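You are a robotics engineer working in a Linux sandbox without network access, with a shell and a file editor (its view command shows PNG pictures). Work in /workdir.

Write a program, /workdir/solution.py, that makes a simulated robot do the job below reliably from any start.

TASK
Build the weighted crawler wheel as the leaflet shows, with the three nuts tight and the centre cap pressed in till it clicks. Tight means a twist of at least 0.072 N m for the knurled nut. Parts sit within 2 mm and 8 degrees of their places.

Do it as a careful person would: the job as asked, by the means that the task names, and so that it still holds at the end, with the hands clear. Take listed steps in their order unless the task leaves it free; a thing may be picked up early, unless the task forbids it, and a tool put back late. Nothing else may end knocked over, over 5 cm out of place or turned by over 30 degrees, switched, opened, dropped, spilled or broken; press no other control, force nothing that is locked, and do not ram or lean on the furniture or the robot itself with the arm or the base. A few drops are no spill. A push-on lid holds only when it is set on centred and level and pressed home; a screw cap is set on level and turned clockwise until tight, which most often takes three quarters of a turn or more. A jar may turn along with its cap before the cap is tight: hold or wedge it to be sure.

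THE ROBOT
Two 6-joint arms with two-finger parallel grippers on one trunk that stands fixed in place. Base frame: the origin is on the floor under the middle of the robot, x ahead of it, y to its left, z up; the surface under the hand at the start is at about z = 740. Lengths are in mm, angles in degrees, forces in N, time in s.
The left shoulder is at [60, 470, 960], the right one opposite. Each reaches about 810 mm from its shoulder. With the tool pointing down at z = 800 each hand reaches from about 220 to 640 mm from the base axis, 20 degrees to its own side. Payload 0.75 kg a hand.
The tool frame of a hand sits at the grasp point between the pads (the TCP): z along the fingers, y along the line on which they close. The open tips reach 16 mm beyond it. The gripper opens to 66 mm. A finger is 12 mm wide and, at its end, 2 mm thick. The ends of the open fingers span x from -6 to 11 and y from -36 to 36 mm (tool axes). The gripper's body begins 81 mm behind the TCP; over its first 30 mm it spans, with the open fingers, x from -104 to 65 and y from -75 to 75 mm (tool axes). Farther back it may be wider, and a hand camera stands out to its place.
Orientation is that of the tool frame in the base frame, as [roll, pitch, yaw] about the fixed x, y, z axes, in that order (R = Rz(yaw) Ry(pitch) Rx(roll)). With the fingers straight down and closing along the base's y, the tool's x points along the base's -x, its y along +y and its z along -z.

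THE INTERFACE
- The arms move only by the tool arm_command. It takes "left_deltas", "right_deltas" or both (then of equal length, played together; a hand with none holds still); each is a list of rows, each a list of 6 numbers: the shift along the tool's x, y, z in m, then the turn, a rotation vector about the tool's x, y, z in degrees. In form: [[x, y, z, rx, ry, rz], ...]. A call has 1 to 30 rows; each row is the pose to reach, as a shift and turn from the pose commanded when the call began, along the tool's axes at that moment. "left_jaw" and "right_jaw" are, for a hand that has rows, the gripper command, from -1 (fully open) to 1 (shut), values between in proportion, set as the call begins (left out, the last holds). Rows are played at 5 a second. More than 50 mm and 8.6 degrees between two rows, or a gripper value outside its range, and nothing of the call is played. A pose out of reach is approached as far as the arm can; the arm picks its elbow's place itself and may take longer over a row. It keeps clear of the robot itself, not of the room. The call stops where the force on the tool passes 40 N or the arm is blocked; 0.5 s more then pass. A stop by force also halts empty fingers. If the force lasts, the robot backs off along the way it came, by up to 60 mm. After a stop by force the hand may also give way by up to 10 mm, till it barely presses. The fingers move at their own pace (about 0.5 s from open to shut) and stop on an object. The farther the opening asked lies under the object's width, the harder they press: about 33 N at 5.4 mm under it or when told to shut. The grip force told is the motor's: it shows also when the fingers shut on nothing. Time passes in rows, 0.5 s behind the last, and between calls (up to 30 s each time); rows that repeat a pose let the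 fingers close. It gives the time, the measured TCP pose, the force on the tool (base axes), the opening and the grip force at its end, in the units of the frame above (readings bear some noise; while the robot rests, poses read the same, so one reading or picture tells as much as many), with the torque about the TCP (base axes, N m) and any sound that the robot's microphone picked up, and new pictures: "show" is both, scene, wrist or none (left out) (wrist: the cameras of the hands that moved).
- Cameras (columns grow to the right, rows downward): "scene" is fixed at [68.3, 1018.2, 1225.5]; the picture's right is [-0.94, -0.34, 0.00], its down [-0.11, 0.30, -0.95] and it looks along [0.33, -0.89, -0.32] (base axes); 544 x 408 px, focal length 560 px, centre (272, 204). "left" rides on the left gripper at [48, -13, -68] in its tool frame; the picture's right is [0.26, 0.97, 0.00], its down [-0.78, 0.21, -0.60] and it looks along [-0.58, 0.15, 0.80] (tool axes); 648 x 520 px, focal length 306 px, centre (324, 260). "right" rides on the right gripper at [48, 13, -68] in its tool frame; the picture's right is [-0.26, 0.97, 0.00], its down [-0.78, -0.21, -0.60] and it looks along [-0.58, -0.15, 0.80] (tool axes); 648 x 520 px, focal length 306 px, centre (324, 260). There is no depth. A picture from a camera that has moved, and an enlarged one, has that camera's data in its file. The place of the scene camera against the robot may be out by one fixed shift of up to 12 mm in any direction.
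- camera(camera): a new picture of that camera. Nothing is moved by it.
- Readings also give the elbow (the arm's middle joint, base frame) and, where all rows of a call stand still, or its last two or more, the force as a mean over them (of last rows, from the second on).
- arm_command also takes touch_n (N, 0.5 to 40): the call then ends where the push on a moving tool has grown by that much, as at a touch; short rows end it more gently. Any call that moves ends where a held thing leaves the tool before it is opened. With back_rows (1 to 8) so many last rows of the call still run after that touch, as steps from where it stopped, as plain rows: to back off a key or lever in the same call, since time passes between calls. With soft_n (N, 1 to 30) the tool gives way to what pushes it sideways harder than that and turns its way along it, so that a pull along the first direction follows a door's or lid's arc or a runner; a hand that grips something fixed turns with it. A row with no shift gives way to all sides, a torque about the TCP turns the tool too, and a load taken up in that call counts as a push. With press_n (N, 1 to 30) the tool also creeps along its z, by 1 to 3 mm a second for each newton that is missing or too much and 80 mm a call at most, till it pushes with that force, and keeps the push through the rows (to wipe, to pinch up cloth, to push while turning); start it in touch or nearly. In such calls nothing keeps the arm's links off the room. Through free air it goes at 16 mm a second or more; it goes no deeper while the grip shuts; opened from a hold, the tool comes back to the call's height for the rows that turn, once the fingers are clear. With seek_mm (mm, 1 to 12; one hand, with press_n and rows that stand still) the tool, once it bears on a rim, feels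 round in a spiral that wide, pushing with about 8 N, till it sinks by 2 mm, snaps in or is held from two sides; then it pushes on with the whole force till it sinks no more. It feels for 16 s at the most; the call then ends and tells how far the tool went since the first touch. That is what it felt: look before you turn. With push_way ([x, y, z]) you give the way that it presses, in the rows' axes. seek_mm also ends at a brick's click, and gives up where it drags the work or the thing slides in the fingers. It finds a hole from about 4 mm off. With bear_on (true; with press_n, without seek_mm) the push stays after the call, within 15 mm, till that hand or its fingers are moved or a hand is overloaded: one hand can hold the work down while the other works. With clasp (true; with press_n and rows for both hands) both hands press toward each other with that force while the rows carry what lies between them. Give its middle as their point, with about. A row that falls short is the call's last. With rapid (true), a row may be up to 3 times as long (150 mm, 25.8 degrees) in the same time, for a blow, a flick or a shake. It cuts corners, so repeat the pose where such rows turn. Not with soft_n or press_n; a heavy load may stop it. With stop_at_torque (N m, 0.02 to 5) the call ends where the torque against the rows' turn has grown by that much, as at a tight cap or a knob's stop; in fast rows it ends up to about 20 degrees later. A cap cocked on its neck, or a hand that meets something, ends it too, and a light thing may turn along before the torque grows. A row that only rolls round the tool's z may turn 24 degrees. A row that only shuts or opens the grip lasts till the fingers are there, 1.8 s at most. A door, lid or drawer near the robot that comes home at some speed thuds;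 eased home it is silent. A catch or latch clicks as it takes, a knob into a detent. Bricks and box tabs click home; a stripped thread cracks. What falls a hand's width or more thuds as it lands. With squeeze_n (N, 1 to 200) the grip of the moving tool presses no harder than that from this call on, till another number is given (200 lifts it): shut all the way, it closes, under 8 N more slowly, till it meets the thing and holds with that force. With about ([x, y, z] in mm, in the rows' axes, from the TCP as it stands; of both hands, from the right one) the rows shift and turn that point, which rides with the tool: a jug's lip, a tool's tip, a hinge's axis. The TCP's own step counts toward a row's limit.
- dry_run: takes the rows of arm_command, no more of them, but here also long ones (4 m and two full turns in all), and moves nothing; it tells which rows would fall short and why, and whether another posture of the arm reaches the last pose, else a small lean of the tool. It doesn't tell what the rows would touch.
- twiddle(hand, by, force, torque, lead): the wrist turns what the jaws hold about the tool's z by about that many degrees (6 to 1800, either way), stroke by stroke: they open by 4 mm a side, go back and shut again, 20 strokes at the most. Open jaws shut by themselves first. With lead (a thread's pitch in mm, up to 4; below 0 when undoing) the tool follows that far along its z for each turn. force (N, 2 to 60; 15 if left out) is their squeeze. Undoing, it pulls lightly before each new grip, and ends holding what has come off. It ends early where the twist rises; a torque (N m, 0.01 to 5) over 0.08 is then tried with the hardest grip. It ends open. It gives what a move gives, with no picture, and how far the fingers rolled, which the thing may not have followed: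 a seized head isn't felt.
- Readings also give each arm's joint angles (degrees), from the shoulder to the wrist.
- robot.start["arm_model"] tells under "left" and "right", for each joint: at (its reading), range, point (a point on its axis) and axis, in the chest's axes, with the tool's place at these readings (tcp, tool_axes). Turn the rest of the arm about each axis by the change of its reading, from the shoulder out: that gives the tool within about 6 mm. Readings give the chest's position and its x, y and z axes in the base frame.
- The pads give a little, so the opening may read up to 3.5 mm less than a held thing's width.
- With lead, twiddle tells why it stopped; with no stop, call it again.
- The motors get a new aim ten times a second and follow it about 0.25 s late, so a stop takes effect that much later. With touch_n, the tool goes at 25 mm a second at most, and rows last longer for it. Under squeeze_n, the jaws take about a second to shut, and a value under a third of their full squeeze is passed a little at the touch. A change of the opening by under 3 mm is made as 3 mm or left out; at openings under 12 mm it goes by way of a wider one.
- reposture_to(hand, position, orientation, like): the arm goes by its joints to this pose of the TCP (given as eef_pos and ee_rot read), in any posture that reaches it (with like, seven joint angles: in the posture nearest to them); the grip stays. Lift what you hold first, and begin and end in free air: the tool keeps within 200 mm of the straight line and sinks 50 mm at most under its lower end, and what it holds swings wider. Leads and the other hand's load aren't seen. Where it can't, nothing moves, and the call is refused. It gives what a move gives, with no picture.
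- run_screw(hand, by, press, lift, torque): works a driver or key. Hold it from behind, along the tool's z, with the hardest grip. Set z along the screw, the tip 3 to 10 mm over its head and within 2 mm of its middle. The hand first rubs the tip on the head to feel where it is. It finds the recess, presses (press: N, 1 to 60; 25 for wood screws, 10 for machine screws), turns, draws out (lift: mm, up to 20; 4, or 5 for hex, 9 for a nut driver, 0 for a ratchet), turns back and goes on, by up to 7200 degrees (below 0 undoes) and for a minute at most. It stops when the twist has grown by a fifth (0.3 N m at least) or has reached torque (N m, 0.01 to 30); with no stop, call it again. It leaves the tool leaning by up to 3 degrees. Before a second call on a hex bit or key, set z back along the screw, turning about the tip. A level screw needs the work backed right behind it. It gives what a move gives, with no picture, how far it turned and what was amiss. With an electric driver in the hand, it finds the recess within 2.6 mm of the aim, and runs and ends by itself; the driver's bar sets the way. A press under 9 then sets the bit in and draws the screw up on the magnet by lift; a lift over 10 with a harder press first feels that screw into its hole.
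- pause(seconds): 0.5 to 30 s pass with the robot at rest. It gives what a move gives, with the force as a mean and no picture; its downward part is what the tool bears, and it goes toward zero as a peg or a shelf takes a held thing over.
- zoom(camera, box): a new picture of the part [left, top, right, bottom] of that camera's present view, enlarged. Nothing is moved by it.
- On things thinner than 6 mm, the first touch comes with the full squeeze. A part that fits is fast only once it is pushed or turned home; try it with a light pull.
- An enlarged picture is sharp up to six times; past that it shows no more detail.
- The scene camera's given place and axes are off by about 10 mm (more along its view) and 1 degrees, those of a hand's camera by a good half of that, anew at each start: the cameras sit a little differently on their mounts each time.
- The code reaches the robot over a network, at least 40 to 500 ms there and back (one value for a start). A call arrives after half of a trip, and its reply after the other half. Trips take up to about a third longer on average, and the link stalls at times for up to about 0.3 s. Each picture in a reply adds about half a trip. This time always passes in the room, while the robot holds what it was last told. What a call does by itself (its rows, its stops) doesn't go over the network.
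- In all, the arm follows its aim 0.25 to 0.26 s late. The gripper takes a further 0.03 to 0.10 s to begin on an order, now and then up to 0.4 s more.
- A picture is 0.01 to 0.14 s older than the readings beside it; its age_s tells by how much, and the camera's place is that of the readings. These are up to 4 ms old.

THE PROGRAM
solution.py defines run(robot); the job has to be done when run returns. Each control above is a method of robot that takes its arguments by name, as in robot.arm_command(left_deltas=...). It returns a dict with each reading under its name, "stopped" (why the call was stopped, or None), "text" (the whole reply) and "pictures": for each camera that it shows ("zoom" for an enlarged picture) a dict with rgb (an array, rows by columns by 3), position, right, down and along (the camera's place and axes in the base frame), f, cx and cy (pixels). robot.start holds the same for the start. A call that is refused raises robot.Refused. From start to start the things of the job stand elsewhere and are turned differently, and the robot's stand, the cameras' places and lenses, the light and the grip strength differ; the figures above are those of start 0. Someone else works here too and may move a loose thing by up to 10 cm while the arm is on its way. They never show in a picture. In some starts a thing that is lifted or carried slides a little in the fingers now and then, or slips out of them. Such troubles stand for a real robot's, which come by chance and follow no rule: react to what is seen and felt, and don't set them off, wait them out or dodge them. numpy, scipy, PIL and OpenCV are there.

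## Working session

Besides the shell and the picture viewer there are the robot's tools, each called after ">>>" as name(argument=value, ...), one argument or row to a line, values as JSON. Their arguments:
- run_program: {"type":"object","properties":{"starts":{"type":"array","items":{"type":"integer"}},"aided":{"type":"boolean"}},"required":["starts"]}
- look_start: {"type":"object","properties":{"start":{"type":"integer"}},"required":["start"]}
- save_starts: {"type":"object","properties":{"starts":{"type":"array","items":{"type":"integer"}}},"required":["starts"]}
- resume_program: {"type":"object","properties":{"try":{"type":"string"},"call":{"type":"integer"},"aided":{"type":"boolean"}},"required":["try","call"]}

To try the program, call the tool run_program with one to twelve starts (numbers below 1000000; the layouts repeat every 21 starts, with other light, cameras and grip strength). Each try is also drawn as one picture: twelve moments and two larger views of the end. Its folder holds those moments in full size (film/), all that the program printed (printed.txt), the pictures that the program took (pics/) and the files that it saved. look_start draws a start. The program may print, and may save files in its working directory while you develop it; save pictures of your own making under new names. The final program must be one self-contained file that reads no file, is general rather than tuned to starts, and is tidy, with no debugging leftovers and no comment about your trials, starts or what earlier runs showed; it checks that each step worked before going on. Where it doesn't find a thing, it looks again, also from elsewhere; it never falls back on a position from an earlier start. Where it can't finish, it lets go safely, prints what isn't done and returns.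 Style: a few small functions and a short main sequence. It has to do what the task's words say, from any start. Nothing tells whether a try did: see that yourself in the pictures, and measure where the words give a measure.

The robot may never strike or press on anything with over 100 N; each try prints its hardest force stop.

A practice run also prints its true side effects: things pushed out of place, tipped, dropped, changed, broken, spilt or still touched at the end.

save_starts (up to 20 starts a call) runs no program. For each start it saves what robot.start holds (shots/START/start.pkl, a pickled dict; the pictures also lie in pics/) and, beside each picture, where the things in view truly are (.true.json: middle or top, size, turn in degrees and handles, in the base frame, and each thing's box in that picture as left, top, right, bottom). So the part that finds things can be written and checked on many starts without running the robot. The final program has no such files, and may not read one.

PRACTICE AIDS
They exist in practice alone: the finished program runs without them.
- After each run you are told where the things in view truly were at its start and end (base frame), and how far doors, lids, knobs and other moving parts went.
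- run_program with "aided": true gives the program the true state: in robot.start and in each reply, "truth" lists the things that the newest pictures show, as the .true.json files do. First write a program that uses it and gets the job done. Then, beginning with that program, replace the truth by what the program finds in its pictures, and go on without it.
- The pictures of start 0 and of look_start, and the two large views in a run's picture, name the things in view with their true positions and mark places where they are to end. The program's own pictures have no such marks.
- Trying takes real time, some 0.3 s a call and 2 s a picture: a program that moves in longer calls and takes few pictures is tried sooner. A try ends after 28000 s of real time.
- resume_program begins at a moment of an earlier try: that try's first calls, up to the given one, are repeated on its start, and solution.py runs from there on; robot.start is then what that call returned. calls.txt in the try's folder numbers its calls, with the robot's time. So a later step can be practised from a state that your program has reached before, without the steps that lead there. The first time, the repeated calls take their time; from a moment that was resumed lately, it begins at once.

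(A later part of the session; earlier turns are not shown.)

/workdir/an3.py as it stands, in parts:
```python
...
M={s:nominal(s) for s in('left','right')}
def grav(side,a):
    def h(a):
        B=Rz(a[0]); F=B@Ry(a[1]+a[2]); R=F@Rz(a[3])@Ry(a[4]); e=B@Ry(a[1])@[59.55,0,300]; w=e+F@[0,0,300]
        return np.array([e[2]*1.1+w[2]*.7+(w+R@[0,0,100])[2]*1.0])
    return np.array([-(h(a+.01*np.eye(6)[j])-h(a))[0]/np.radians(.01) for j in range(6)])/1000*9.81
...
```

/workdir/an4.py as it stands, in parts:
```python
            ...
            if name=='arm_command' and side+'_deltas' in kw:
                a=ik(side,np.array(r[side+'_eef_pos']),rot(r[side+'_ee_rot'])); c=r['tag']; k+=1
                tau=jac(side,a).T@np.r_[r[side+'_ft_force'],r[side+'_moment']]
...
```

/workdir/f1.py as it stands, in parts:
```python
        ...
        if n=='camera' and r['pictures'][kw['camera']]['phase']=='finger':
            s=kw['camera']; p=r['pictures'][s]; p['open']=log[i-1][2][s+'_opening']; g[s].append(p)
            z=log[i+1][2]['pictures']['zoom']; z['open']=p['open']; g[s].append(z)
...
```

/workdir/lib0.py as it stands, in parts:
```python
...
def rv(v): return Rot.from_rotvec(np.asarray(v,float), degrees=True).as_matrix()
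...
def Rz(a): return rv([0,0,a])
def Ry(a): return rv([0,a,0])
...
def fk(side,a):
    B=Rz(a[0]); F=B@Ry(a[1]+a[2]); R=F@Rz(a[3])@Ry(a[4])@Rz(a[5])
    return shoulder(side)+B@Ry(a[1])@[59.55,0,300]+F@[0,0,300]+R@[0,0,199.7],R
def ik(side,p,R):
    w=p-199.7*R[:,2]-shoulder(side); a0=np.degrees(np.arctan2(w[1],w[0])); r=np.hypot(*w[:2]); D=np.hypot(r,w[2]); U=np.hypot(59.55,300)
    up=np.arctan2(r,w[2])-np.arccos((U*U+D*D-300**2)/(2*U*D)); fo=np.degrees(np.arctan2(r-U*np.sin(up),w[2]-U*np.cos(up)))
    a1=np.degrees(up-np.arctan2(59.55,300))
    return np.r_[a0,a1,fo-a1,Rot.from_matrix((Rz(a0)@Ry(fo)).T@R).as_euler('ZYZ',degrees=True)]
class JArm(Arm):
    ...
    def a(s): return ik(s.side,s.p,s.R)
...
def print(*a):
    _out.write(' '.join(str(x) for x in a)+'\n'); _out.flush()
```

```bash
cd /workdir && cat runs/013_start0/dbg.txt | sed 's/  */ /g' | cut -c1-200
```

```text
move [-2.75 1.14 -5.75] [0.1 1. 0.19] [58.9 46.7 59.7 0.1 73. -0.2] [-0.08 -0.57 -0.05 -0.11 -0.38 0.13]
still [-2.84 1.08 -5.95] [0.1 1. 0.19] [58.9 46.7 59.7 0.1 73. -0.2] [-0.08 -0.56 -0.1 -0.11 -0.34 0.14]
tiny [-2.93 1.08 -6.25] [0.1 1. 0.19] [58.9 46.7 59.7 0.1 73. -0.2] [-0.08 -0.56 -0.16 -0.11 -0.28 0.14]
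move [-3.22 1.34 -8.25] [-0.1 1. 0.29] [58.6 46.7 60.1 -0.1 72.5 -0.1] [-0.18 -0.64 -0.42 0.1 0.06 0.08]
still [-3.77 1.48 -8.95] [-0.1 1.1 0.29] [58.6 46.7 60.2 -0.1 72.5 -0.1] [-0.19 -0.64 -0.55 0.1 0.09 0.07]
tiny [-3.9 1.56 -9.25] [-0.1 1.1 0.29] [58.6 46.7 60.2 -0.1 72.5 -0.1] [-0.2 -0.63 -0.63 0.1 0.16 0.06]
move [ -3.99 0.39 -10.65] [-0.1 1. 0.19] [58.1 46.7 60.5 -0.1 72.1 -0.1] [-0.08 -0.63 -0.92 0.1 0.54 0.09]
still [ -4.13 0.42 -10.75] [-0.1 1. 0.19] [58.1 46.7 60.6 -0.1 72. -0.1] [-0.08 -0.6 -0.99 0.1 0.59 0.08]
tiny [ -4.22 0.42 -10.85] [-0.1 1. 0.2] [58.1 46.7 60.6 -0.1 72. -0.1] [-0.08 -0.59 -1.03 0.1 0.62 0.09]
move [ -4.71 1.45 -10.25] [-0.2 1.2 0.2] [57.8 46.8 60.4 -0.2 72.4 0. ] [-0.22 -0.59 -0.9 0.21 0.29 -0.09]
still [ -4.57 1.42 -10.15] [-0.2 1.2 0.2] [57.8 46.8 60.4 -0.2 72.4 0. ] [-0.22 -0.62 -0.83 0.21 0.25 -0.09]
tiny [ -4.38 1.35 -10.05] [-0.2 1.2 0.2] [57.8 46.8 60.3 -0.2 72.4 0. ] [-0.21 -0.66 -0.74 0.21 0.2 -0.07]
move [-4.22 0.65 -9.95] [-0.2 1.2 0.1] [57.3 46.8 60.3 -0.2 72.4 0. ] [-0.14 -0.69 -0.66 0.21 0.15 -0.1 ]
still [ -4.22 0.65 -10.05] [-0.2 1.2 0.1] [57.3 46.8 60.3 -0.2 72.4 0. ] [-0.14 -0.69 -0.67 0.21 0.16 -0.1 ]
tiny [ -4.09 0.67 -10.05] [-0.2 1.1 0.11] [57.3 46.8 60.3 -0.2 72.4 0. ] [-0.14 -0.64 -0.77 0.21 0.31 -0.1 ]
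move [ -3.75 0.31 -10.35] [-0.1 1. 0.21] [56.9 46.8 60.3 -0.1 72.3 -0.1] [-0.07 -0.66 -0.79 0.1 0.45 0.11]
still [ -3.89 0.33 -10.55] [-0.1 1.1 0.21] [56.9 46.8 60.3 -0.1 72.3 -0.1] [-0.07 -0.73 -0.71 0.1 0.33 0.11]
tiny [ -3.89 0.38 -10.65] [-0.1 1.1 0.21] [56.9 46.8 60.3 -0.1 72.2 -0.1] [-0.08 -0.73 -0.71 0.1 0.35 0.11]
move [ -4.6 0.02 -10.65] [-0.2 1.3 0.11] [56.5 46.8 60.3 -0.2 72.4 0. ] [-0.08 -0.73 -0.72 0.21 0.15 -0.02]
still [ -4.49 0.22 -10.65] [-0.1 1.3 0.11] [56.5 46.9 60.3 -0.1 72.4 0. ] [-0.06 -0.75 -0.67 0.1 0.13 0.02]
tiny [ -4.41 0.32 -10.65] [-0.1 1.2 0.12] [56.5 46.9 60.3 -0.1 72.4 0. ] [-0.07 -0.69 -0.79 0.1 0.28 0.02]
move [ -4.13 0.49 -10.75] [-0.1 1.1 0.22] [56.1 46.9 60.3 -0.1 72.3 -0.2] [-0.09 -0.68 -0.83 0.1 0.41 0.1 ]
still [ -4.21 0.43 -10.95] [-0.1 1.2 0.22] [56. 46.9 60.3 -0.1 72.3 -0.2] [-0.08 -0.76 -0.72 0.1 0.28 0.11]
tiny [ -4.35 0.5 -11.05] [-0.1 1.2 0.22] [56. 46.9 60.3 -0.1 72.3 -0.2] [-0.09 -0.74 -0.79 0.1 0.32 0.1 ]
move [ -4.35 0.94 -11.35] [-0. 1.2 0.42] [55.7 46.9 60.4 0. 72.3 -0.4] [-0.1 -0.76 -0.81 -0. 0.36 0.33]
still [ -4.43 0.89 -11.45] [-0. 1.2 0.42] [55.7 46.9 60.5 0. 72.3 -0.4] [-0.09 -0.75 -0.85 -0. 0.39 0.33]
tiny [ -4.6 0.82 -11.65] [-0. 1.2 0.43] [55.7 46.9 60.5 0. 72.2 -0.4] [-0.08 -0.72 -0.93 -0. 0.46 0.35]
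move [ -5.42 0.55 -10.85] [-0. 1.5 0.23] [55.2 46.9 60.4 0. 72.7 -0.2] [-0.06 -0.71 -0.79 -0. 0. 0.17]
still [ -5.23 0.44 -10.75] [-0. 1.5 0.23] [55.2 46.9 60.3 -0.1 72.7 -0.2] [-0.05 -0.75 -0.69 -0. -0.05 0.18]
tiny [ -5.09 0.47 -10.55] [-0.1 1.5 0.23] [55.2 46.9 60.3 -0.1 72.7 -0.2] [-0.09 -0.77 -0.62 0.1 -0.11 0.12]
wrist [ -3.2 0.43 -10.77] [-0.1 0.94 0.23] [55.2 46.9 60.3 -0.1 73.2 -0.2] [-0.08 -0.78 -0.66 0.11 0.5 0.12]
wrist [ -3.21 0.4 -10.87] [-0. 0.88 0.23] [55.2 46.9 60.3 -0.1 73.2 -0.2] [-0.04 -0.73 -0.77 0. 0.62 0.19]
wrist [-4.52 0.31 -9.57] [-0. 1.42 0.23] [55.2 46.9 60. 0. 74. -0.2] [-0.03 -0.78 -0.44 0. -0.21 0.2 ]
wrist [-4.09 0.35 -9.47] [-0. 1.36 0.23] [55.2 46.9 60. 0. 74.1 -0.2] [-0.04 -0.82 -0.33 0. -0.21 0.2 ]
wrist [-3.74 0.32 -9.36] [-0. 1.3 0.23] [55.2 46.9 59.9 0. 74.1 -0.2] [-0.03 -0.85 -0.26 0. -0.19 0.2 ]
wrist [-3.4 0.3 -9.36] [-0. 1.24 0.23] [55.2 47. 59.9 0. 74.1 -0.2] [-0.03 -0.88 -0.2 0. -0.16 0.2 ]
wrist [-3.05 0.27 -9.26] [-0. 1.18 0.23] [55.2 47. 59.8 0. 74.1 -0.2] [-0.03 -0.91 -0.13 0. -0.15 0.2 ]
wrist [-2.84 0.27 -9.36] [-0. 1.12 0.23] [55.2 47. 59.8 0. 74.1 -0.2] [-0.03 -0.91 -0.13 0. -0.07 0.2 ]
wrist [-2.71 0.21 -9.46] [-0. 1.06 0.23] [55.2 47. 59.8 0. 74.1 -0.2] [-0.02 -0.9 -0.18 0. 0.02 0.21]
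wrist [-2.64 0.24 -9.56] [-0. 1. 0.23] [55.2 47. 59.9 0. 74.1 -0.2] [-0.03 -0.88 -0.25 0. 0.12 0.21]
wrist [-2.51 0.18 -9.76] [-0. 0.94 0.23] [55.2 47. 59.9 0. 74.1 -0.2] [-0.02 -0.87 -0.3 0. 0.23 0.21]
wrist [-2.44 0.21 -9.96] [-0. 0.88 0.23] [55.2 47. 59.9 0. 74.1 -0.2] [-0.02 -0.85 -0.37 0. 0.34 0.21]
wrist [-3.62 0.09 -8.96] [-0. 1.32 0.23] [55.2 47. 59.7 0. 74.7 -0.2] [-0.01 -0.87 -0.15 0.01 -0.3 0.22]
wrist [-3.27 0.07 -8.96] [-0. 1.26 0.23] [55.2 47. 59.7 0. 74.7 -0.2] [-0.01 -0.9 -0.09 0.01 -0.27 0.22]
wrist [-3.01 -0.01 -9.06] [-0. 1.2 0.23] [55.2 47. 59.7 0. 74.7 -0.3] [-0. -0.92 -0.07 0.01 -0.21 0.23]
wrist [-2.94 0.01 -9.16] [-0. 1.14 0.23] [55.2 47.1 59.7 0. 74.7 -0.3] [-0. -0.89 -0.13 0.01 -0.11 0.23]
wrist [-2.73 0.01 -9.26] [-0. 1.08 0.23] [55.2 47.1 59.7 0. 74.7 -0.3] [-0. -0.9 -0.14 0.01 -0.04 0.23]
wrist [-2.6 -0.04 -9.46] [-0. 1.12 0.23] [55.2 47.1 59.7 0. 74.7 -0.3] [ 0. -0.98 -0.03 0.01 -0.11 0.23]
wrist [-2.28 0.15 -9.66] [-0. 1.06 0.23] [55.2 47.1 59.7 0. 74.7 -0.3] [-0.02 -1.02 0. 0.01 -0.04 0.21]
wrist [ -2.98 -0.12 -10.97] [-0. 1. 0.23] [55.2 47.1 60. 0. 74.5 -0.3] [ 0.01 -0.9 -0.49 0.01 0.39 0.24]
waist [ -3.71 0.8 -11.77] [-0. 1.2 0.29] [55.2 47.1 60.1 0. 74.5 -0.3] [-0.09 -0.95 -0.55 0.01 0.3 0.21]
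waist [ -4.67 0.81 -11.27] [-0.1 1.5 0.06] [55.2 47.1 60.1 -0.1 74.9 0.1] [-0.12 -0.94 -0.49 0.1 -0.08 -0.09]
waist [ -4.4 1.33 -11.07] [-0.1 1.5 0.12] [55.2 47.1 60. -0.1 75. 0.1] [-0.18 -0.99 -0.35 0.1 -0.16 -0.09]
waist [ -4.34 1.81 -10.97] [-0.1 1.5 0.18] [55.2 47.1 59.9 -0.1 75. 0.1] [-0.23 -1. -0.32 0.1 -0.19 -0.08]
waist [ -4.31 2.16 -10.87] [-0.1 1.5 0.14] [55.1 47.1 59.9 -0.1 75. 0.1] [-0.26 -1. -0.29 0.1 -0.21 -0.16]
waist [ -4.33 2.23 -10.87] [-0.1 1.5 0.2] [55.1 47.1 59.9 -0.1 75. 0.1] [-0.27 -0.99 -0.3 0.1 -0.21 -0.1 ]
waist [ -4.21 1.41 -10.77] [-0.1 1.5 0.16] [54.9 47.1 59.9 -0.1 75. 0. ] [-0.19 -1.01 -0.24 0.1 -0.24 -0.06]
waist [ -3.88 0.98 -10.47] [-0.1 1.5 0.22] [54.8 47.1 59.8 -0.1 75.1 -0.1] [-0.14 -1.07 -0.08 0.11 -0.36 0.04]
waist [ -3.82 1.47 -10.37] [-0.1 1.5 0.28] [54.8 47.1 59.8 -0.1 75.1 -0.1] [-0.19 -1.08 -0.04 0.11 -0.38 0.05]
waist [ -3.73 1.73 -10.27] [-0.1 1.5 0.34] [54.8 47.1 59.8 -0.1 75.1 -0.1] [-0.22 -1.09 0. 0.11 -0.41 0.08]
waist [ -3.99 0.76 -10.47] [-0. 1.5 0.19] [54.6 47.2 59.8 0. 75.1 -0.1] [-0.08 -1.04 -0.13 0. -0.33 0.11]
waist [ -3.73 0.28 -10.77] [-0. 1.4 0.15] [54.5 47.2 59.8 0. 75.1 -0.1] [-0.03 -1.04 -0.19 0. -0.17 0.12]
```

```bash
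cd /workdir
cat m3.py; cat > an5.py <<'E'
exec(open('an3.py').read().split('groups={}')[0])
S,ms=pickle.load(open('fingerfit.pkl','rb')); print(S.reshape(6,3))
keys=[(str(s),side) for s in range(21,29) for side in('left','right')]
MR={'left':rv([-31.16,-24.,72.41]),'right':rv([-25.7,-33.39,100.78])}; MT={'left':np.array([47.5,-12.6,-67.4]),'right':np.array([47.5,12.6,-67.4])}
groups={}
for o in obs:
    if o['score']>.25: groups.setdefault((o['d'][-2:],o['side']),[]).append(o)
D=[]
for i,(d,side) in enumerate(keys):
    G=groups[(d,side)]; Mr,Mt=M[side]
    for o in G:
        C,cp=o['cam']; R=C@Mr.T; o['a']=ik(side,cp-R@Mt,R); o['g']=grav(side,o['a'])
    B=G[0]['B']; mr=rv(ms[i][3:])@MR[side]; mt=MT[side]+ms[i][:3]
    def res(x,raw=False):
        out=[]
        for o in G:
            p,R=fk(side,o['a']+x[6:12]+np.r_[0,x[12],x[13],x[14],x[14],0]*o['g']/[1,10,5,1,1,1])
            C=R@rv(x[3:6])@mr; cp=p+R@(mt+x[:3])
            Rb,tb=o['pose']; top=(tb+Rb[:,2]*25)*(.992+x[15]/100)
            e=top-C.T@(np.r_[B['centre'][:2]+x[17:19],765]-cp); u=top/np.linalg.norm(top); e=e-u*(u@e)*.6
            w=Rot.from_matrix(C@Rb@Rz(-(B['yaw']-30+x[16]))).as_rotvec(degrees=True)
            out+=[*(e/.3),*(w/.15)]
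        if raw: return np.array(out).reshape(-1,6)*[.3,.3,.3,.15,.15,.15]
        return np.r_[out,x/np.array([3,3,3,.5,.5,.1,2,2,2,2,2,2,1,1,1,1,.4,.4,.4])]
    r=least_squares(res,np.zeros(19)); x=r.x; sd=np.sqrt(np.diag(np.linalg.inv(r.jac.T@r.jac)))
    D.append(np.r_[x,ms[i]])
    print(d,side[0],len(G),'finger',ms[i].round(1),'dm',x[:3].round(1),x[3:5].round(1),'sd',sd[:3].round(1),'off',x[6:12].round(1),'fl',x[12:15].round(1),'sc %.1f'%x[15])
print(np.mean(D,0)); print(np.std(D,0))
E
python3 an5.py
```

```text
from meas import *
import sys,glob
exec(open('lib0.py').read().split('_out=open')[0].split('def proj')[0].split('class Arm')[0])
out=[]
for d in sorted(glob.glob('runs/010*')):
  log=pickle.load(open(d+'/log.pkl','rb'))
  B=[t for t in log[0][2]['truth'] if t['name']=='wheel barrel'][0]
  for n,kw,r in log:
    if n!='zoom' or r['pictures']['zoom']['phase']!='barrel': continue
    p=r['pictures']['zoom']; C=camR(p); side=kw['camera']
    c=np.array(B['centre'][:2]+[740.])
    b=coarse(p,[(C.T@Rz(B['yaw']-30+y),C.T@(c-p['position'])*k) for y in range(-8,9,4) for k in(.92,.96,1,1.04,1.08)],barrel,SB,200,4); pose=b[1:]
    (pose,),_,e=fit([p],[pose],barrel,SB,[],(10,8,5,3,2))
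    Rw=C@pose[0]; tw=p['position']+C@pose[1]
    if d[-2:] in('21','22'): print(d[-2:],side[0],'%.2f'%b[0],'d%.0f'%pose[1][2],tw-c,'up',np.degrees(Rw[:2,2]),'yaw %.2f e %.2f'%((np.degrees(np.arctan2(Rw[1,0],Rw[0,0]))-B['yaw']+30+60)%120-60,e),list(r)[:0])
    out.append(dict(d=d,side=side,pose=pose,e=e,score=b[0],cam=(C,p['position']),B=B,r={k:v for k,v in r.items() if k!='pictures'}))
pickle.dump(out,open('barrelobs.pkl','wb'))
print(out[0]['r'].keys())
left [ 47.39 -12.61 -67.3 ] [0.7  0.37 0.83] [-31.16 -24.    72.41] 0.18459332833466963
right [ 47.71  12.65 -67.23] [0.83 0.42 0.64] [-25.7  -33.39 100.78] 0.17320953353189494
[[  8.66  -0.08  16.19]
 [ -1.16  -0.09  16.25]
 [  8.66   1.87  16.19]
 [ 15.82  17.95 -20.  ]
 [-14.23   3.55 -20.  ]
 [-20.31   3.65 -20.  ]]
21 l 8 finger [ 1.6  0.5 -0.9 -0.1  0.  -0.4] dm [-0.5 -0.6  0.6] [-0. -0.] sd [0.5 0.4 1. ] off [ 0.3  1.1 -0.8  0.1  1.1  1.8] fl [-0.5  0.1 -0. ] sc 0.4
21 r 8 finger [ 2.1  2.   5.  -0.3  0.2 -0.4] dm [0.8 0.8 0.3] [ 0.2 -0.1] sd [0.4 0.4 0.9] off [-0.1 -0.8  0.9  0.3 -1.1  1.7] fl [ 0.2  0.  -0. ] sc 0.5
22 l 7 finger [ 7.6 -0.1 -9.5 -0.3 -0.1 -0.3] dm [ 0.6 -0.7  2.5] [-0.  -0.3] sd [0.6 0.5 1.1] off [ 0.6 -1.4  0.1 -2.9 -1.1  4.1] fl [0.4 0.7 0.2] sc 0.2
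22 r 8 finger [ 2.3  0.7 -1.   0.1 -0.5  0.2] dm [-0.1 -1.   1.1] [-0.3 -0.2] sd [0.5 0.6 0.9] off [-0.8 -0.4 -0.2  2.7 -0.5 -1.1] fl [-0.   0.7  0.1] sc -0.5
23 l 8 finger [ 1.8 -3.5 -6.4 -0.1 -0.1 -0.2] dm [0.4 0.  1.4] [-0.  -0.2] sd [0.4 0.3 0.9] off [-0.7  0.1 -0.2  1.9 -0.5 -4.4] fl [-0.1  0.2 -0.1] sc -0.0
23 r 8 finger [ 3.7 -3.6 -2.4  0.  -0.3 -0.2] dm [0.8 0.2 0.9] [ 0.1 -0.3] sd [0.4 0.3 0.8] off [-0.2 -0.5  0.3  0.5 -0.6 -2.1] fl [ 0.1  0.3 -0. ] sc -0.0
24 l 8 finger [ 4.2 -4.9 -7.   0.   0.  -0. ] dm [1.1 0.8 0.5] [ 0.2 -0.3] sd [0.4 0.5 0.9] off [ 1.6 -0.4 -0.3 -4.6  0.4 -2.1] fl [ 0.1  0.4 -0.1] sc 0.1
24 r 8 finger [-1.1 -6.   3.4  0.4 -0.2  0. ] dm [-0.1 -0.5  1.7] [-0.2 -0.1] sd [0.3 0.3 0.9] off [-0.4 -0.9 -0.3  1.7 -0.8  2.5] fl [0.4 0.6 0.1] sc -0.6
25 l 8 finger [-2.   7.1 10.8 -0.1 -0.2  0.1] dm [ 0.9 -0.4  1.5] [ 0.  -0.3] sd [0.4 0.4 1.1] off [ 1.1 -1.4  1.  -3.4 -0.6  4.7] fl [ 0.5 -0.2  0.2] sc -0.1
25 r 8 finger [-1.7  1.4  6.8 -0.   0.2 -0. ] dm [1.  0.4 2.8] [-0.  -0.3] sd [0.4 0.4 1. ] off [ 1.  -2.   0.3 -1.  -2.3  0.2] fl [1.1 0.6 0.5] sc -0.3
26 l 8 finger [-2.9  2.  -0.7 -0.2  0.1 -0.1] dm [-0.9 -0.9 -1.8] [-0.3  0. ] sd [0.6 0.4 1. ] off [ 0.1  2.  -0.5  1.2  0.9 -1.2] fl [-1.2  0.2 -0.5] sc 0.4
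26 r 8 finger [ 3.3 -0.1 -2.1 -0.1 -0.   0.4] dm [ 0.4 -0.   0.6] [ 0.  -0.3] sd [0.5 0.4 0.6] off [-0.5  0.3 -0.1  1.1  0.9 -4.4] fl [-0.1 -0.3 -0.2] sc -0.2
27 l 8 finger [-7.6  0.2  3.1 -0.4 -0.  -0.1] dm [ 0.1 -0.6 -2. ] [ 0.1 -0.1] sd [0.4 0.4 1.1] off [ 1.1  1.3 -1.2 -1.8  2.2 -2.2] fl [-0.7  0.3 -0.3] sc 0.7
27 r 8 finger [-3.3  1.   3.1  0.4  0.3  0.5] dm [0.4 0.6 1.3] [ 0.1 -0.2] sd [0.5 0.4 1. ] off [-0.2 -0.4  0.3  0.5 -0.5 -3.1] fl [0.1 0.  0. ] sc -0.1
28 l 8 finger [-1.6  0.9 -5.  -0.4  0.4 -0.1] dm [ 0.5 -0.3  0.7] [-0.1 -0.3] sd [0.4 0.3 0.9] off [-0.9 -0.4  0.1  2.2 -0.7  1.5] fl [ 0.3  0.  -0.1] sc 0.3
28 r 8 finger [-6.3  3.6  1.9 -0.1  0.2  0. ] dm [0.3 0.3 3. ] [-0.1 -0.2] sd [0.4 0.3 1.3] off [ 1.3 -2.1  0.5 -1.8 -2.   1.6] fl [1.2 0.4 0.4] sc -0.1
[ 0.36 -0.11  0.95 -0.03 -0.2  -0.    0.2  -0.37 -0.   -0.21 -0.31 -0.16  0.12  0.26  0.01  0.05 -0.    0.31  0.21  0.    0.08 -0.05 -0.08 -0.   -0.04]
[0.54 0.56 1.33 0.13 0.1  0.01 0.78 1.1  0.56 2.07 1.14 2.74 0.57 0.3  0.23 0.36 0.34 0.47 0.46 3.89 3.17 5.24 0.21 0.23 0.24]
```

```bash
cd /workdir && cat s0.py; python3 - <<'E'
import pickle,cv2,numpy as np
S=pickle.load(open('surveypics.pkl','rb'))
ims=[S['22'][i][1]['rgb'] for i in (1,3,4,7,9,10)]
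cv2.imwrite('v/a.png',np.vstack([np.hstack(ims[:3]),np.hstack(ims[3:])])[...,::-1])
E
```

```text
from meas import *
import glob
S={}
for d in sorted(glob.glob('runs/010*')):
    log=pickle.load(open(d+'/log.pkl','rb'))
    S[d[-2:]]=[(kw['camera'],r['pictures'][kw['camera']],r['truth']) for n,kw,r in log if n=='camera' and r['pictures'][kw['camera']]['phase']=='survey']
pickle.dump(S,open('surveypics.pkl','wb'))
ims=[cv2.resize(p['rgb'][...,::-1],None,fx=.6,fy=.6,interpolation=cv2.INTER_AREA) for s,p,t in S['27']]
cv2.imwrite('v/a.png',np.vstack([np.hstack(ims[i:i+4]) for i in(0,4,8)]))
for t in S['27'][4][2]+S['27'][10][2]:
    if 'brass' not in t['name'] and 'nut' not in t['name']: print(t['name'],t.get('centre'),t.get('size'),t.get('yaw'),t.get('foot_top_z'))
```

View /workdir/v/a.png

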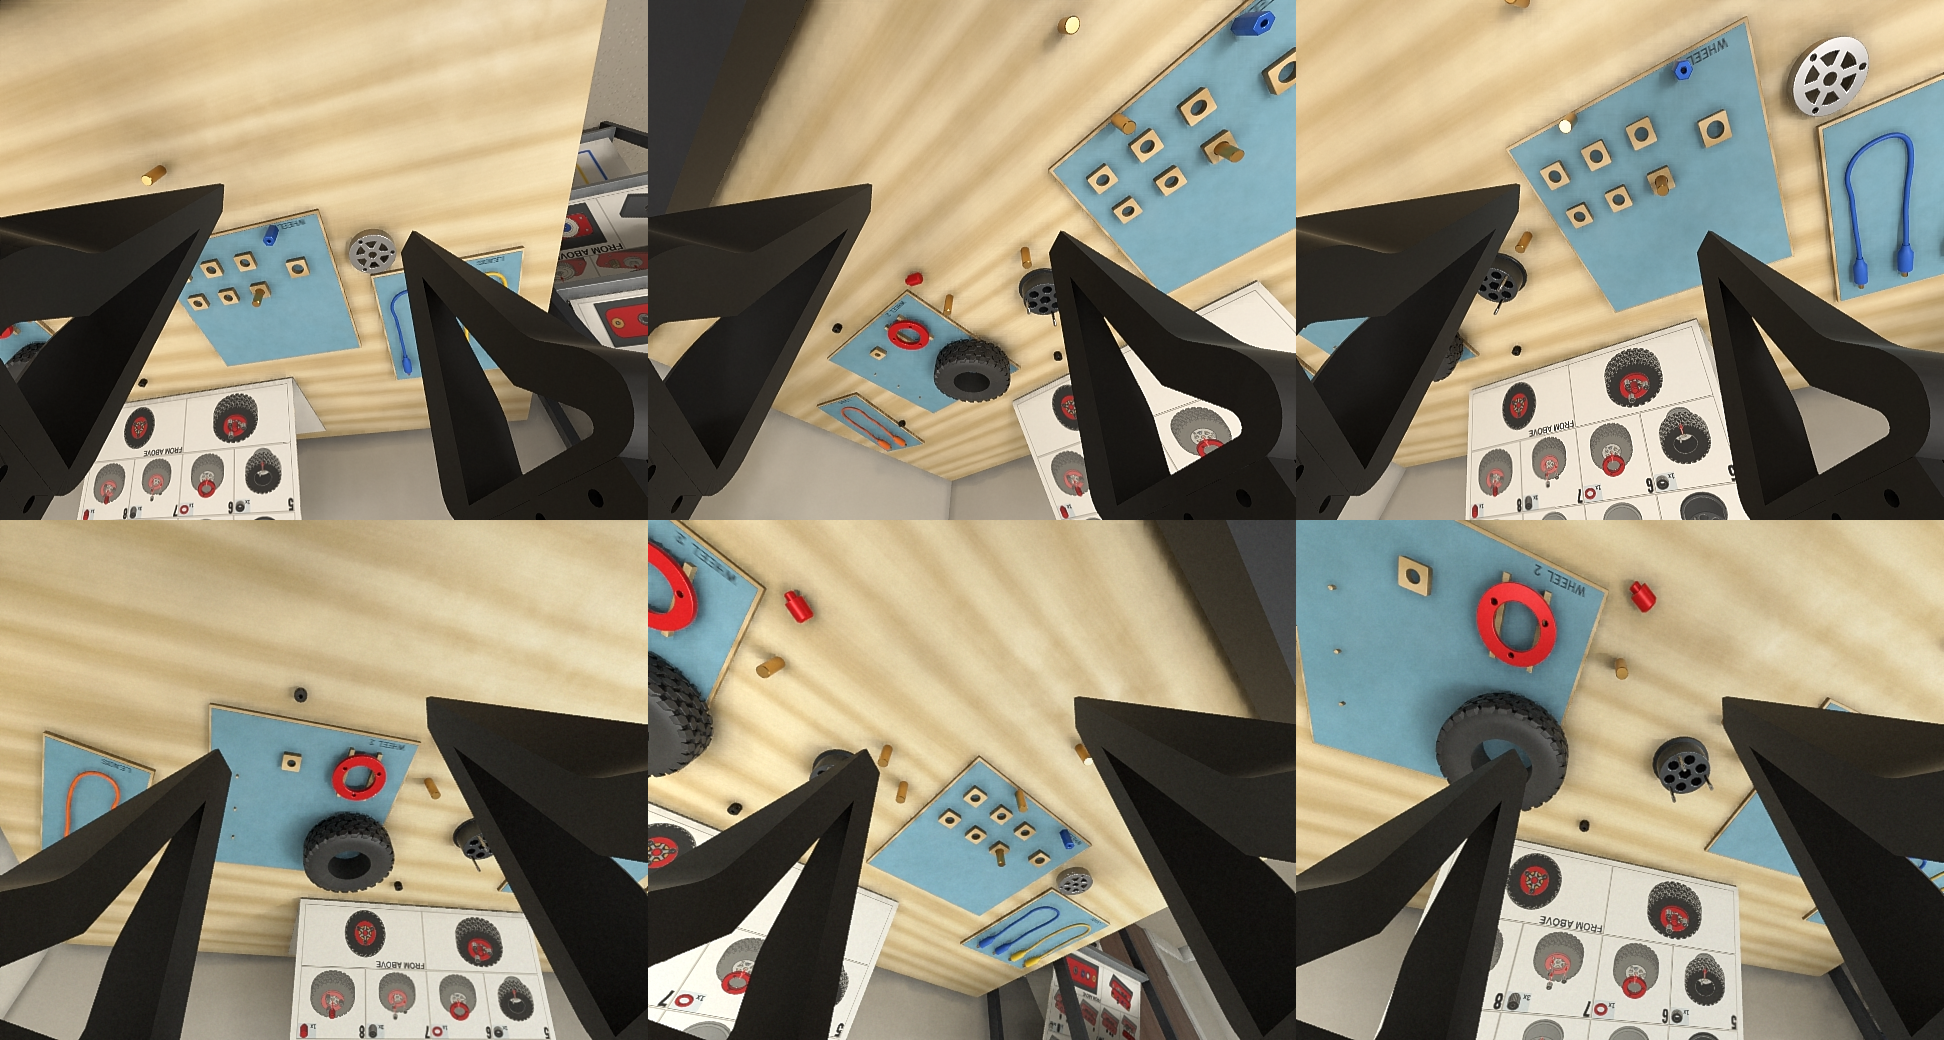

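```bash
cd /workdir && cat > an6.py <<'E'
exec(open('lib0.py').read().split('_out=open')[0])
from scipy.optimize import least_squares
rows=pickle.load(open('ctl.pkl','rb'))
def levers(a):
    B=Rz(0); F=Ry(a[1]+a[2]); R=F@Rz(a[3])@Ry(a[4]); e=Ry(a[1])@[59.55,0,300]; w=F@[0,0,300]; t=R[:,2]
    g=np.cross(t,[0,0,-1.])
    return np.array([e[0]/300,w[0]/300,t[0],g@F[:,2],g@R[:,1]])
A=[];D=[];Sg=[];L=[]
for r0,r1 in zip(rows,rows[1:]):
    if r0[:2]!=r1[:2] or r1[7]: continue
    dq=r1[3]-r0[3]; A.append(r1[3]); D.append(r1[4]); Sg.append(np.sign(dq)*(abs(dq)>1.5)); L.append(levers(r1[3]))
A,D,Sg,L=map(np.array,(A,D,Sg,L))
def fit(j,X,names):
    k=Sg[:,j]!=0; r=least_squares(lambda x:X[k]@x-D[k,j],np.zeros(X.shape[1]),loss='soft_l1',f_scale=.15)
    print(j,dict(zip(names.split(),r.x.round(3))),'sd %.3f'%(1.48*np.median(abs(r.fun))),k.sum())
one=np.ones(len(A))
fit(0,np.c_[one,Sg[:,0]],'1 s')
fit(1,np.c_[one,L[:,:3],Sg[:,1],Sg[:,1:2]*L[:,:3]],'1 e w t s se sw st')
fit(1,np.c_[L[:,:3],Sg[:,1],Sg[:,1]*(L[:,:3]@[.8,.55,.15])],'e w t s sg')
fit(2,np.c_[one,L[:,1:3],Sg[:,2],Sg[:,2:3]*L[:,1:3]],'1 w t s sw st')
fit(2,np.c_[L[:,1:3],Sg[:,2]],'w t s')
fit(3,np.c_[one,L[:,3],Sg[:,3],Sg[:,3]*abs(L[:,3])],'1 g s sg')
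fit(4,np.c_[one,L[:,4],Sg[:,4],Sg[:,4]*abs(L[:,4]),np.cos(np.radians(A[:,5]))],'1 g s sg cos')
fit(5,np.c_[one,Sg[:,5]],'1 s')
E
python3 an6.py
```

```text
0 {'1': np.float64(-0.013), 's': np.float64(0.01)} sd 0.135 462
1 {'1': np.float64(-0.188), 'e': np.float64(-0.892), 'w': np.float64(-0.322), 't': np.float64(-0.202), 's': np.float64(0.197), 'se': np.float64(0.553), 'sw': np.float64(0.28), 'st': np.float64(0.046)} sd 0.185 423
1 {'e': np.float64(-0.879), 'w': np.float64(-0.532), 't': np.float64(-0.208), 's': np.float64(0.138), 'sg': np.float64(0.652)} sd 0.179 423
2 {'1': np.float64(0.219), 'w': np.float64(-0.794), 't': np.float64(0.1), 's': np.float64(0.179), 'sw': np.float64(0.253), 'st': np.float64(-0.019)} sd 0.338 436
2 {'w': np.float64(-0.559), 't': np.float64(0.078), 's': np.float64(0.412)} sd 0.331 436
3 {'1': np.float64(-0.018), 'g': np.float64(-0.413), 's': np.float64(0.137), 'sg': np.float64(0.008)} sd 0.169 371
4 {'1': np.float64(0.076), 'g': np.float64(-0.368), 's': np.float64(0.18), 'sg': np.float64(0.125), 'cos': np.float64(-0.052)} sd 0.261 422
5 {'1': np.float64(0.008), 's': np.float64(0.131)} sd 0.217 378
```

```bash
mkdir -p /workdir/src && cd /workdir && cat > src/a_core.py <<'E'
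"""Builds the weighted crawler wheel with two soft arms and their hand cameras.

Lengths are in mm and angles in degrees. A pose is a 4 x 4 matrix; most helpers also take stacks of them.
"""
from itertools import product

import cv2
import numpy as np
from numpy.linalg import inv, norm
from scipy.optimize import least_squares
from scipy.spatial import ConvexHull
from scipy.spatial.transform import Rotation

TABLE = 740.0
BOARD = 747.0
CRUISE = 803.0


class Trouble(Exception):
    """A step did not work out."""


# ---------------------------------------------------------------- geometry

def shift(v):
    v = np.asarray(v, float)
    T = np.tile(np.eye(4), v.shape[:-1] + (1, 1))
    T[..., :3, 3] = v
    return T


def up(height):
    return shift(np.multiply.outer(height, (0, 0, 1)))


def turn(v):
    """The pose of a rotation vector."""
    v = np.asarray(v, float)
    T = shift(0 * v)
    T[..., :3, :3] = Rotation.from_rotvec(v.reshape(-1, 3), degrees=True).as_matrix().reshape(v.shape + (3,))
    return T


def rx(angle):
    return turn(np.multiply.outer(angle, (1, 0, 0)))


def ry(angle):
    return turn(np.multiply.outer(angle, (0, 1, 0)))


def rz(angle):
    return turn(np.multiply.outer(angle, (0, 0, 1)))


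def rotvec(T):
    return Rotation.from_matrix(T[..., :3, :3]).as_rotvec(degrees=True)


def origin(T):
    return T[..., :3, 3]


def carry(T, points):
    return np.asarray(points, float) @ np.swapaxes(T[..., :3, :3], -1, -2) + origin(T)[..., None, :]


def moved(T, step, about):
    """T shifted by step[:3] and turned by step[3:] round the point `about`, in the outer axes."""
    return shift(about + step[:3]) @ turn(step[3:]) @ shift(-about) @ T


def heading(v):
    return np.degrees(np.arctan2(v[..., 1], v[..., 0]))


def lean(T):
    """The angle between the pose's z axis and the vertical."""
    return np.degrees(np.arccos(np.clip(T[..., 2, 2], -1, 1)))


def polar(radius, angle, z=0.0):
    a = np.radians(angle)
    return np.stack(np.broadcast_arrays(radius * np.cos(a), radius * np.sin(a), z), -1)


def grid(*axes):
    """Every combination of the values, as one array for each axis."""
    return np.array(list(product(*axes)), float).T


# ---------------------------------------------------------------- the arms

SHOULDER = {'left': np.array([60., 470, 960]), 'right': np.array([60., -470, 960])}
UPPER_ARM, FOREARM, HAND = (59.55, 0, 300), 300, 199.7
LOWEST = np.array([-170, -60, 37, -110, 12, -168])
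HIGHEST = np.array([170, 66.5, 160, 110, 120, 168])


def forward(side, q):
    a = np.moveaxis(q, -1, 0)
    return (shift(SHOULDER[side]) @ rz(a[0]) @ ry(a[1]) @ shift(UPPER_ARM) @ ry(a[2]) @ up(FOREARM)
            @ rz(a[3]) @ ry(a[4]) @ rz(a[5]) @ up(HAND))


def inverse(side, T):
    """The joint angles for a tool pose; out of reach, the elbow comes out straight."""
    wrist = origin(T) - HAND * T[..., :3, 2] - SHOULDER[side]
    out, high, upper = norm(wrist[..., :2], axis=-1), wrist[..., 2], norm(UPPER_ARM)
    span = np.hypot(out, high)
    rise = np.arctan2(out, high) - np.arccos(np.clip((upper**2 + span**2 - FOREARM**2) / (2 * upper * span), -1, 1))
    fore = np.degrees(np.arctan2(out - upper * np.sin(rise), high - upper * np.cos(rise)))
    shoulder = np.degrees(rise - np.arctan2(UPPER_ARM[0], UPPER_ARM[2]))
    W = ry(-fore) @ rz(-heading(wrist)) @ T
    return np.stack([heading(wrist), shoulder, fore - shoulder, heading(W[..., :2, 2]), lean(W),
                     heading(W[..., 2, :2] * (-1, 1))], -1)


def slack(q):
    """How far the joints keep from their limits; below zero they are beyond them."""
    return np.minimum(q - LOWEST, HIGHEST - q).min(-1)


def sag(q):
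    """How far gravity pulls each joint past its command."""
    a = np.radians(np.moveaxis(q, -1, 0))
    sin, cos = np.sin(a), np.cos(a)
    fore_sin, fore_cos = np.sin(a[1] + a[2]), np.cos(a[1] + a[2])
    tool = fore_sin * cos[4] + fore_cos * cos[3] * sin[4]
    return np.stack([0 * tool, .88 * (sin[1] + .2 * cos[1]) + .53 * fore_sin + .21 * tool, .56 * fore_sin,
                     -.41 * fore_sin * sin[3] * sin[4],
                     .37 * (fore_sin * cos[3] * cos[4] + fore_cos * sin[4]), 0 * tool], -1)


def friction(q):
    """How far each joint trails its command when it moves."""
    return (.03, .14, .18, .14, .2, .13) + abs(sag(q)) * (0, .6, .45, 0, .3, 0)


def pointing(side, point, tilt=0.0, sway=0.0, spin=0.0):
    """The tool at a point, pointing down but for a tilt away from the shoulder and a sway sideways."""
    point = np.asarray(point, float)
    return shift(point) @ rz(heading(point - SHOULDER[side])) @ ry(180 - np.asarray(tilt)) @ rx(sway) @ rz(spin)


def camera_pose(picture):
    T = shift(picture['position'])
    u, _, v = np.linalg.svd(np.array([picture['right'], picture['down'], picture['along']]).T)
    T[:3, :3] = u @ v
    return T


class Arm:
    """One arm: its readings, its last command, and what the cameras have taught about its errors."""

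    def __init__(self, robot, side):
        self.robot, self.side = robot, side
        self.error = np.zeros(12)
        self.note(robot.start)
        self.aim = self.q
        self.told_mount = self.mount = inv(forward(side, self.q)) @ camera_pose(robot.start['pictures'][side])
        self.load = None

    def note(self, reply):
        T = shift(reply[self.side + '_eef_pos'])
        T[:3, :3] = Rotation.from_euler('xyz', reply[self.side + '_ee_rot'], degrees=True).as_matrix()
        self.q, self.opening = inverse(self.side, T), reply[self.side + '_opening']
        return reply

    def true(self, q, error=None):
        """Where the tool really is at these joint readings."""
        error = self.error if error is None else error
        return forward(self.side, q + error[:6] + error[6:] * sag(q))

    def joints(self, T):
        """The joint readings at which the tool really is at T."""
        q = inverse(self.side, T) - self.error[:6]
        return q - self.error[6:] * sag(q)

    @property
    def pose(self):
        return self.true(self.q)

    def posture(self, q):
        """Go by the joints to q, which also makes the command known again."""
        self.aim = q - sag(q)
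        T = forward(self.side, self.aim)
        angles = Rotation.from_matrix(T[:3, :3]).as_euler('xyz', degrees=True)
        self.note(self.robot.reposture_to(hand=self.side, position=origin(T).tolist(), orientation=angles.tolist()))

    def play(self, aims, opening=None, **options):
        """Send joint commands as rows; gives the last reply."""
        if opening is not None:
            options[self.side + '_jaw'] = float(np.clip(1 - opening / 33, -1, 1))
        for first in range(0, len(aims), 30):
            batch = np.array(aims[first:first + 30])
            steps = inv(forward(self.side, self.aim)) @ forward(self.side, batch)
            options[self.side + '_deltas'] = np.c_[origin(steps) / 1000, rotvec(steps)].tolist()
            reply = self.note(self.robot.arm_command(**options))
            self.aim = batch[-1]
            if reply['stopped']:
                self.aim = self.q - sag(self.q)
                break
        return reply

    def follow(self, way, rest=True, **options):
        """Run through joint readings, leading each joint by its sag and friction."""
        way = np.vstack([self.q, way])
        aims = list(way[1:] - sag(way[1:]) + friction(way[1:]) * np.clip(np.diff(way, axis=0) / .03, -1, 1))
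        aims = [self.aim] + aims + [aims[-1]] * 2 + [way[-1] - sag(way[-1])] * rest
        rows = []
        for a, b in zip(aims, aims[1:]):
            step = inv(forward(self.side, a)) @ forward(self.side, b)
            rows += list(np.linspace(a, b, 2 + int(max(norm(origin(step)) / 46, norm(rotvec(step)) / 8)))[1:])
        return self.play(rows, **options)

    def line(self, T, speed=12.0, **options):
        """Go straight to the true pose T, by `speed` mm a row."""
        here = self.pose
        step = np.r_[origin(T) - origin(here), rotvec(T @ inv(here))]
        count = 1 + int(max(norm(step[:3]) / speed, norm(step[3:]) / 6))
        return self.follow(self.joints(np.array([moved(here, step * k / count, origin(here))
                                                 for k in range(1, count + 1)])), **options)

    def jaws(self, opening, **options):
        return self.play([self.aim] * 3, opening, **options)
E
cat > src/dev.py <<'E'

# ---- dev harness
import pickle, time, builtins
np.set_printoptions(precision=2, suppress=True, linewidth=200)
_out=open('dbg.txt','w')
def dbg(*a):
    _out.write(' '.join('%.2f'%x if isinstance(x,float) else str(x) for x in a)+'\n'); _out.flush()
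def things(r,name): return [t for t in r['truth'] if t['name']==name]
class Log:
    def __init__(s, robot):
        s._r=robot; s.start=robot.start; s.Refused=robot.Refused; s.n=0; s.last=robot.start; s.truth=None
    def __getattr__(s,name):
        f=getattr(s._r,name)
        def g(**kw):
            r=f(**kw); s.n+=1; s.last=r
            if r.get('truth'): s.truth=r['truth']
            for p in r.get('pictures',{}).values(): p['n']=s.n; p['truth']=r.get('truth')
            ex=[l for l in r['text'].split('\n') if not l.startswith(('clock','left_','right_','chest','pictures','left joints allow','right joints allow'))]
            if name not in('zoom','camera') and (ex or r.get('stopped')): dbg('   #',s.n,name,r.get('stopped'),ex)
            return r
        return g
E
cat > an7.py <<'E'
exec(open('src/a_core.py').read())
import pickle
rows=pickle.load(open('ctl.pkl','rb')); E=[]
for r0,r1 in zip(rows,rows[1:]):
    if r0[:2]!=r1[:2] or r1[7]: continue
    dq=r1[3]-r0[3]; q=r1[3]; e=r1[4]-(-sag(q)+friction(q)*np.sign(dq))
    assert np.allclose(inverse('left',forward('left',q)),q)
    if (abs(dq)>1.5).all():
        D=inv(forward(r1[1],q))@forward(r1[1],q+e); E.append(np.r_[e,origin(D),rotvec(D)])
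E=np.array(E); print(len(E),E.mean(0).round(2),E.std(0).round(2))
E
python3 an7.py; python3 -c "
import json;print(json.load(open('runs/005_start0/pics/006_zoom.json')))"
```

```text
318 [-0.01  0.01  0.02 -0.02  0.02  0.01  0.19 -0.11  0.15  0.02  0.03  0.01] [0.13 0.2  0.36 0.17 0.28 0.22 0.99 0.98 0.81 0.14 0.15 0.16]
{'position': [511.9, 119.8, 908.2], 'right': [-0.2531, 0.9673, -0.0199], 'down': [0.7687, 0.2135, 0.6029], 'along': [0.5874, 0.1373, -0.7976], 'f': 1225.2, 'cx': 295.2, 'cy': 377.2, 'age_s': 0.038}
```

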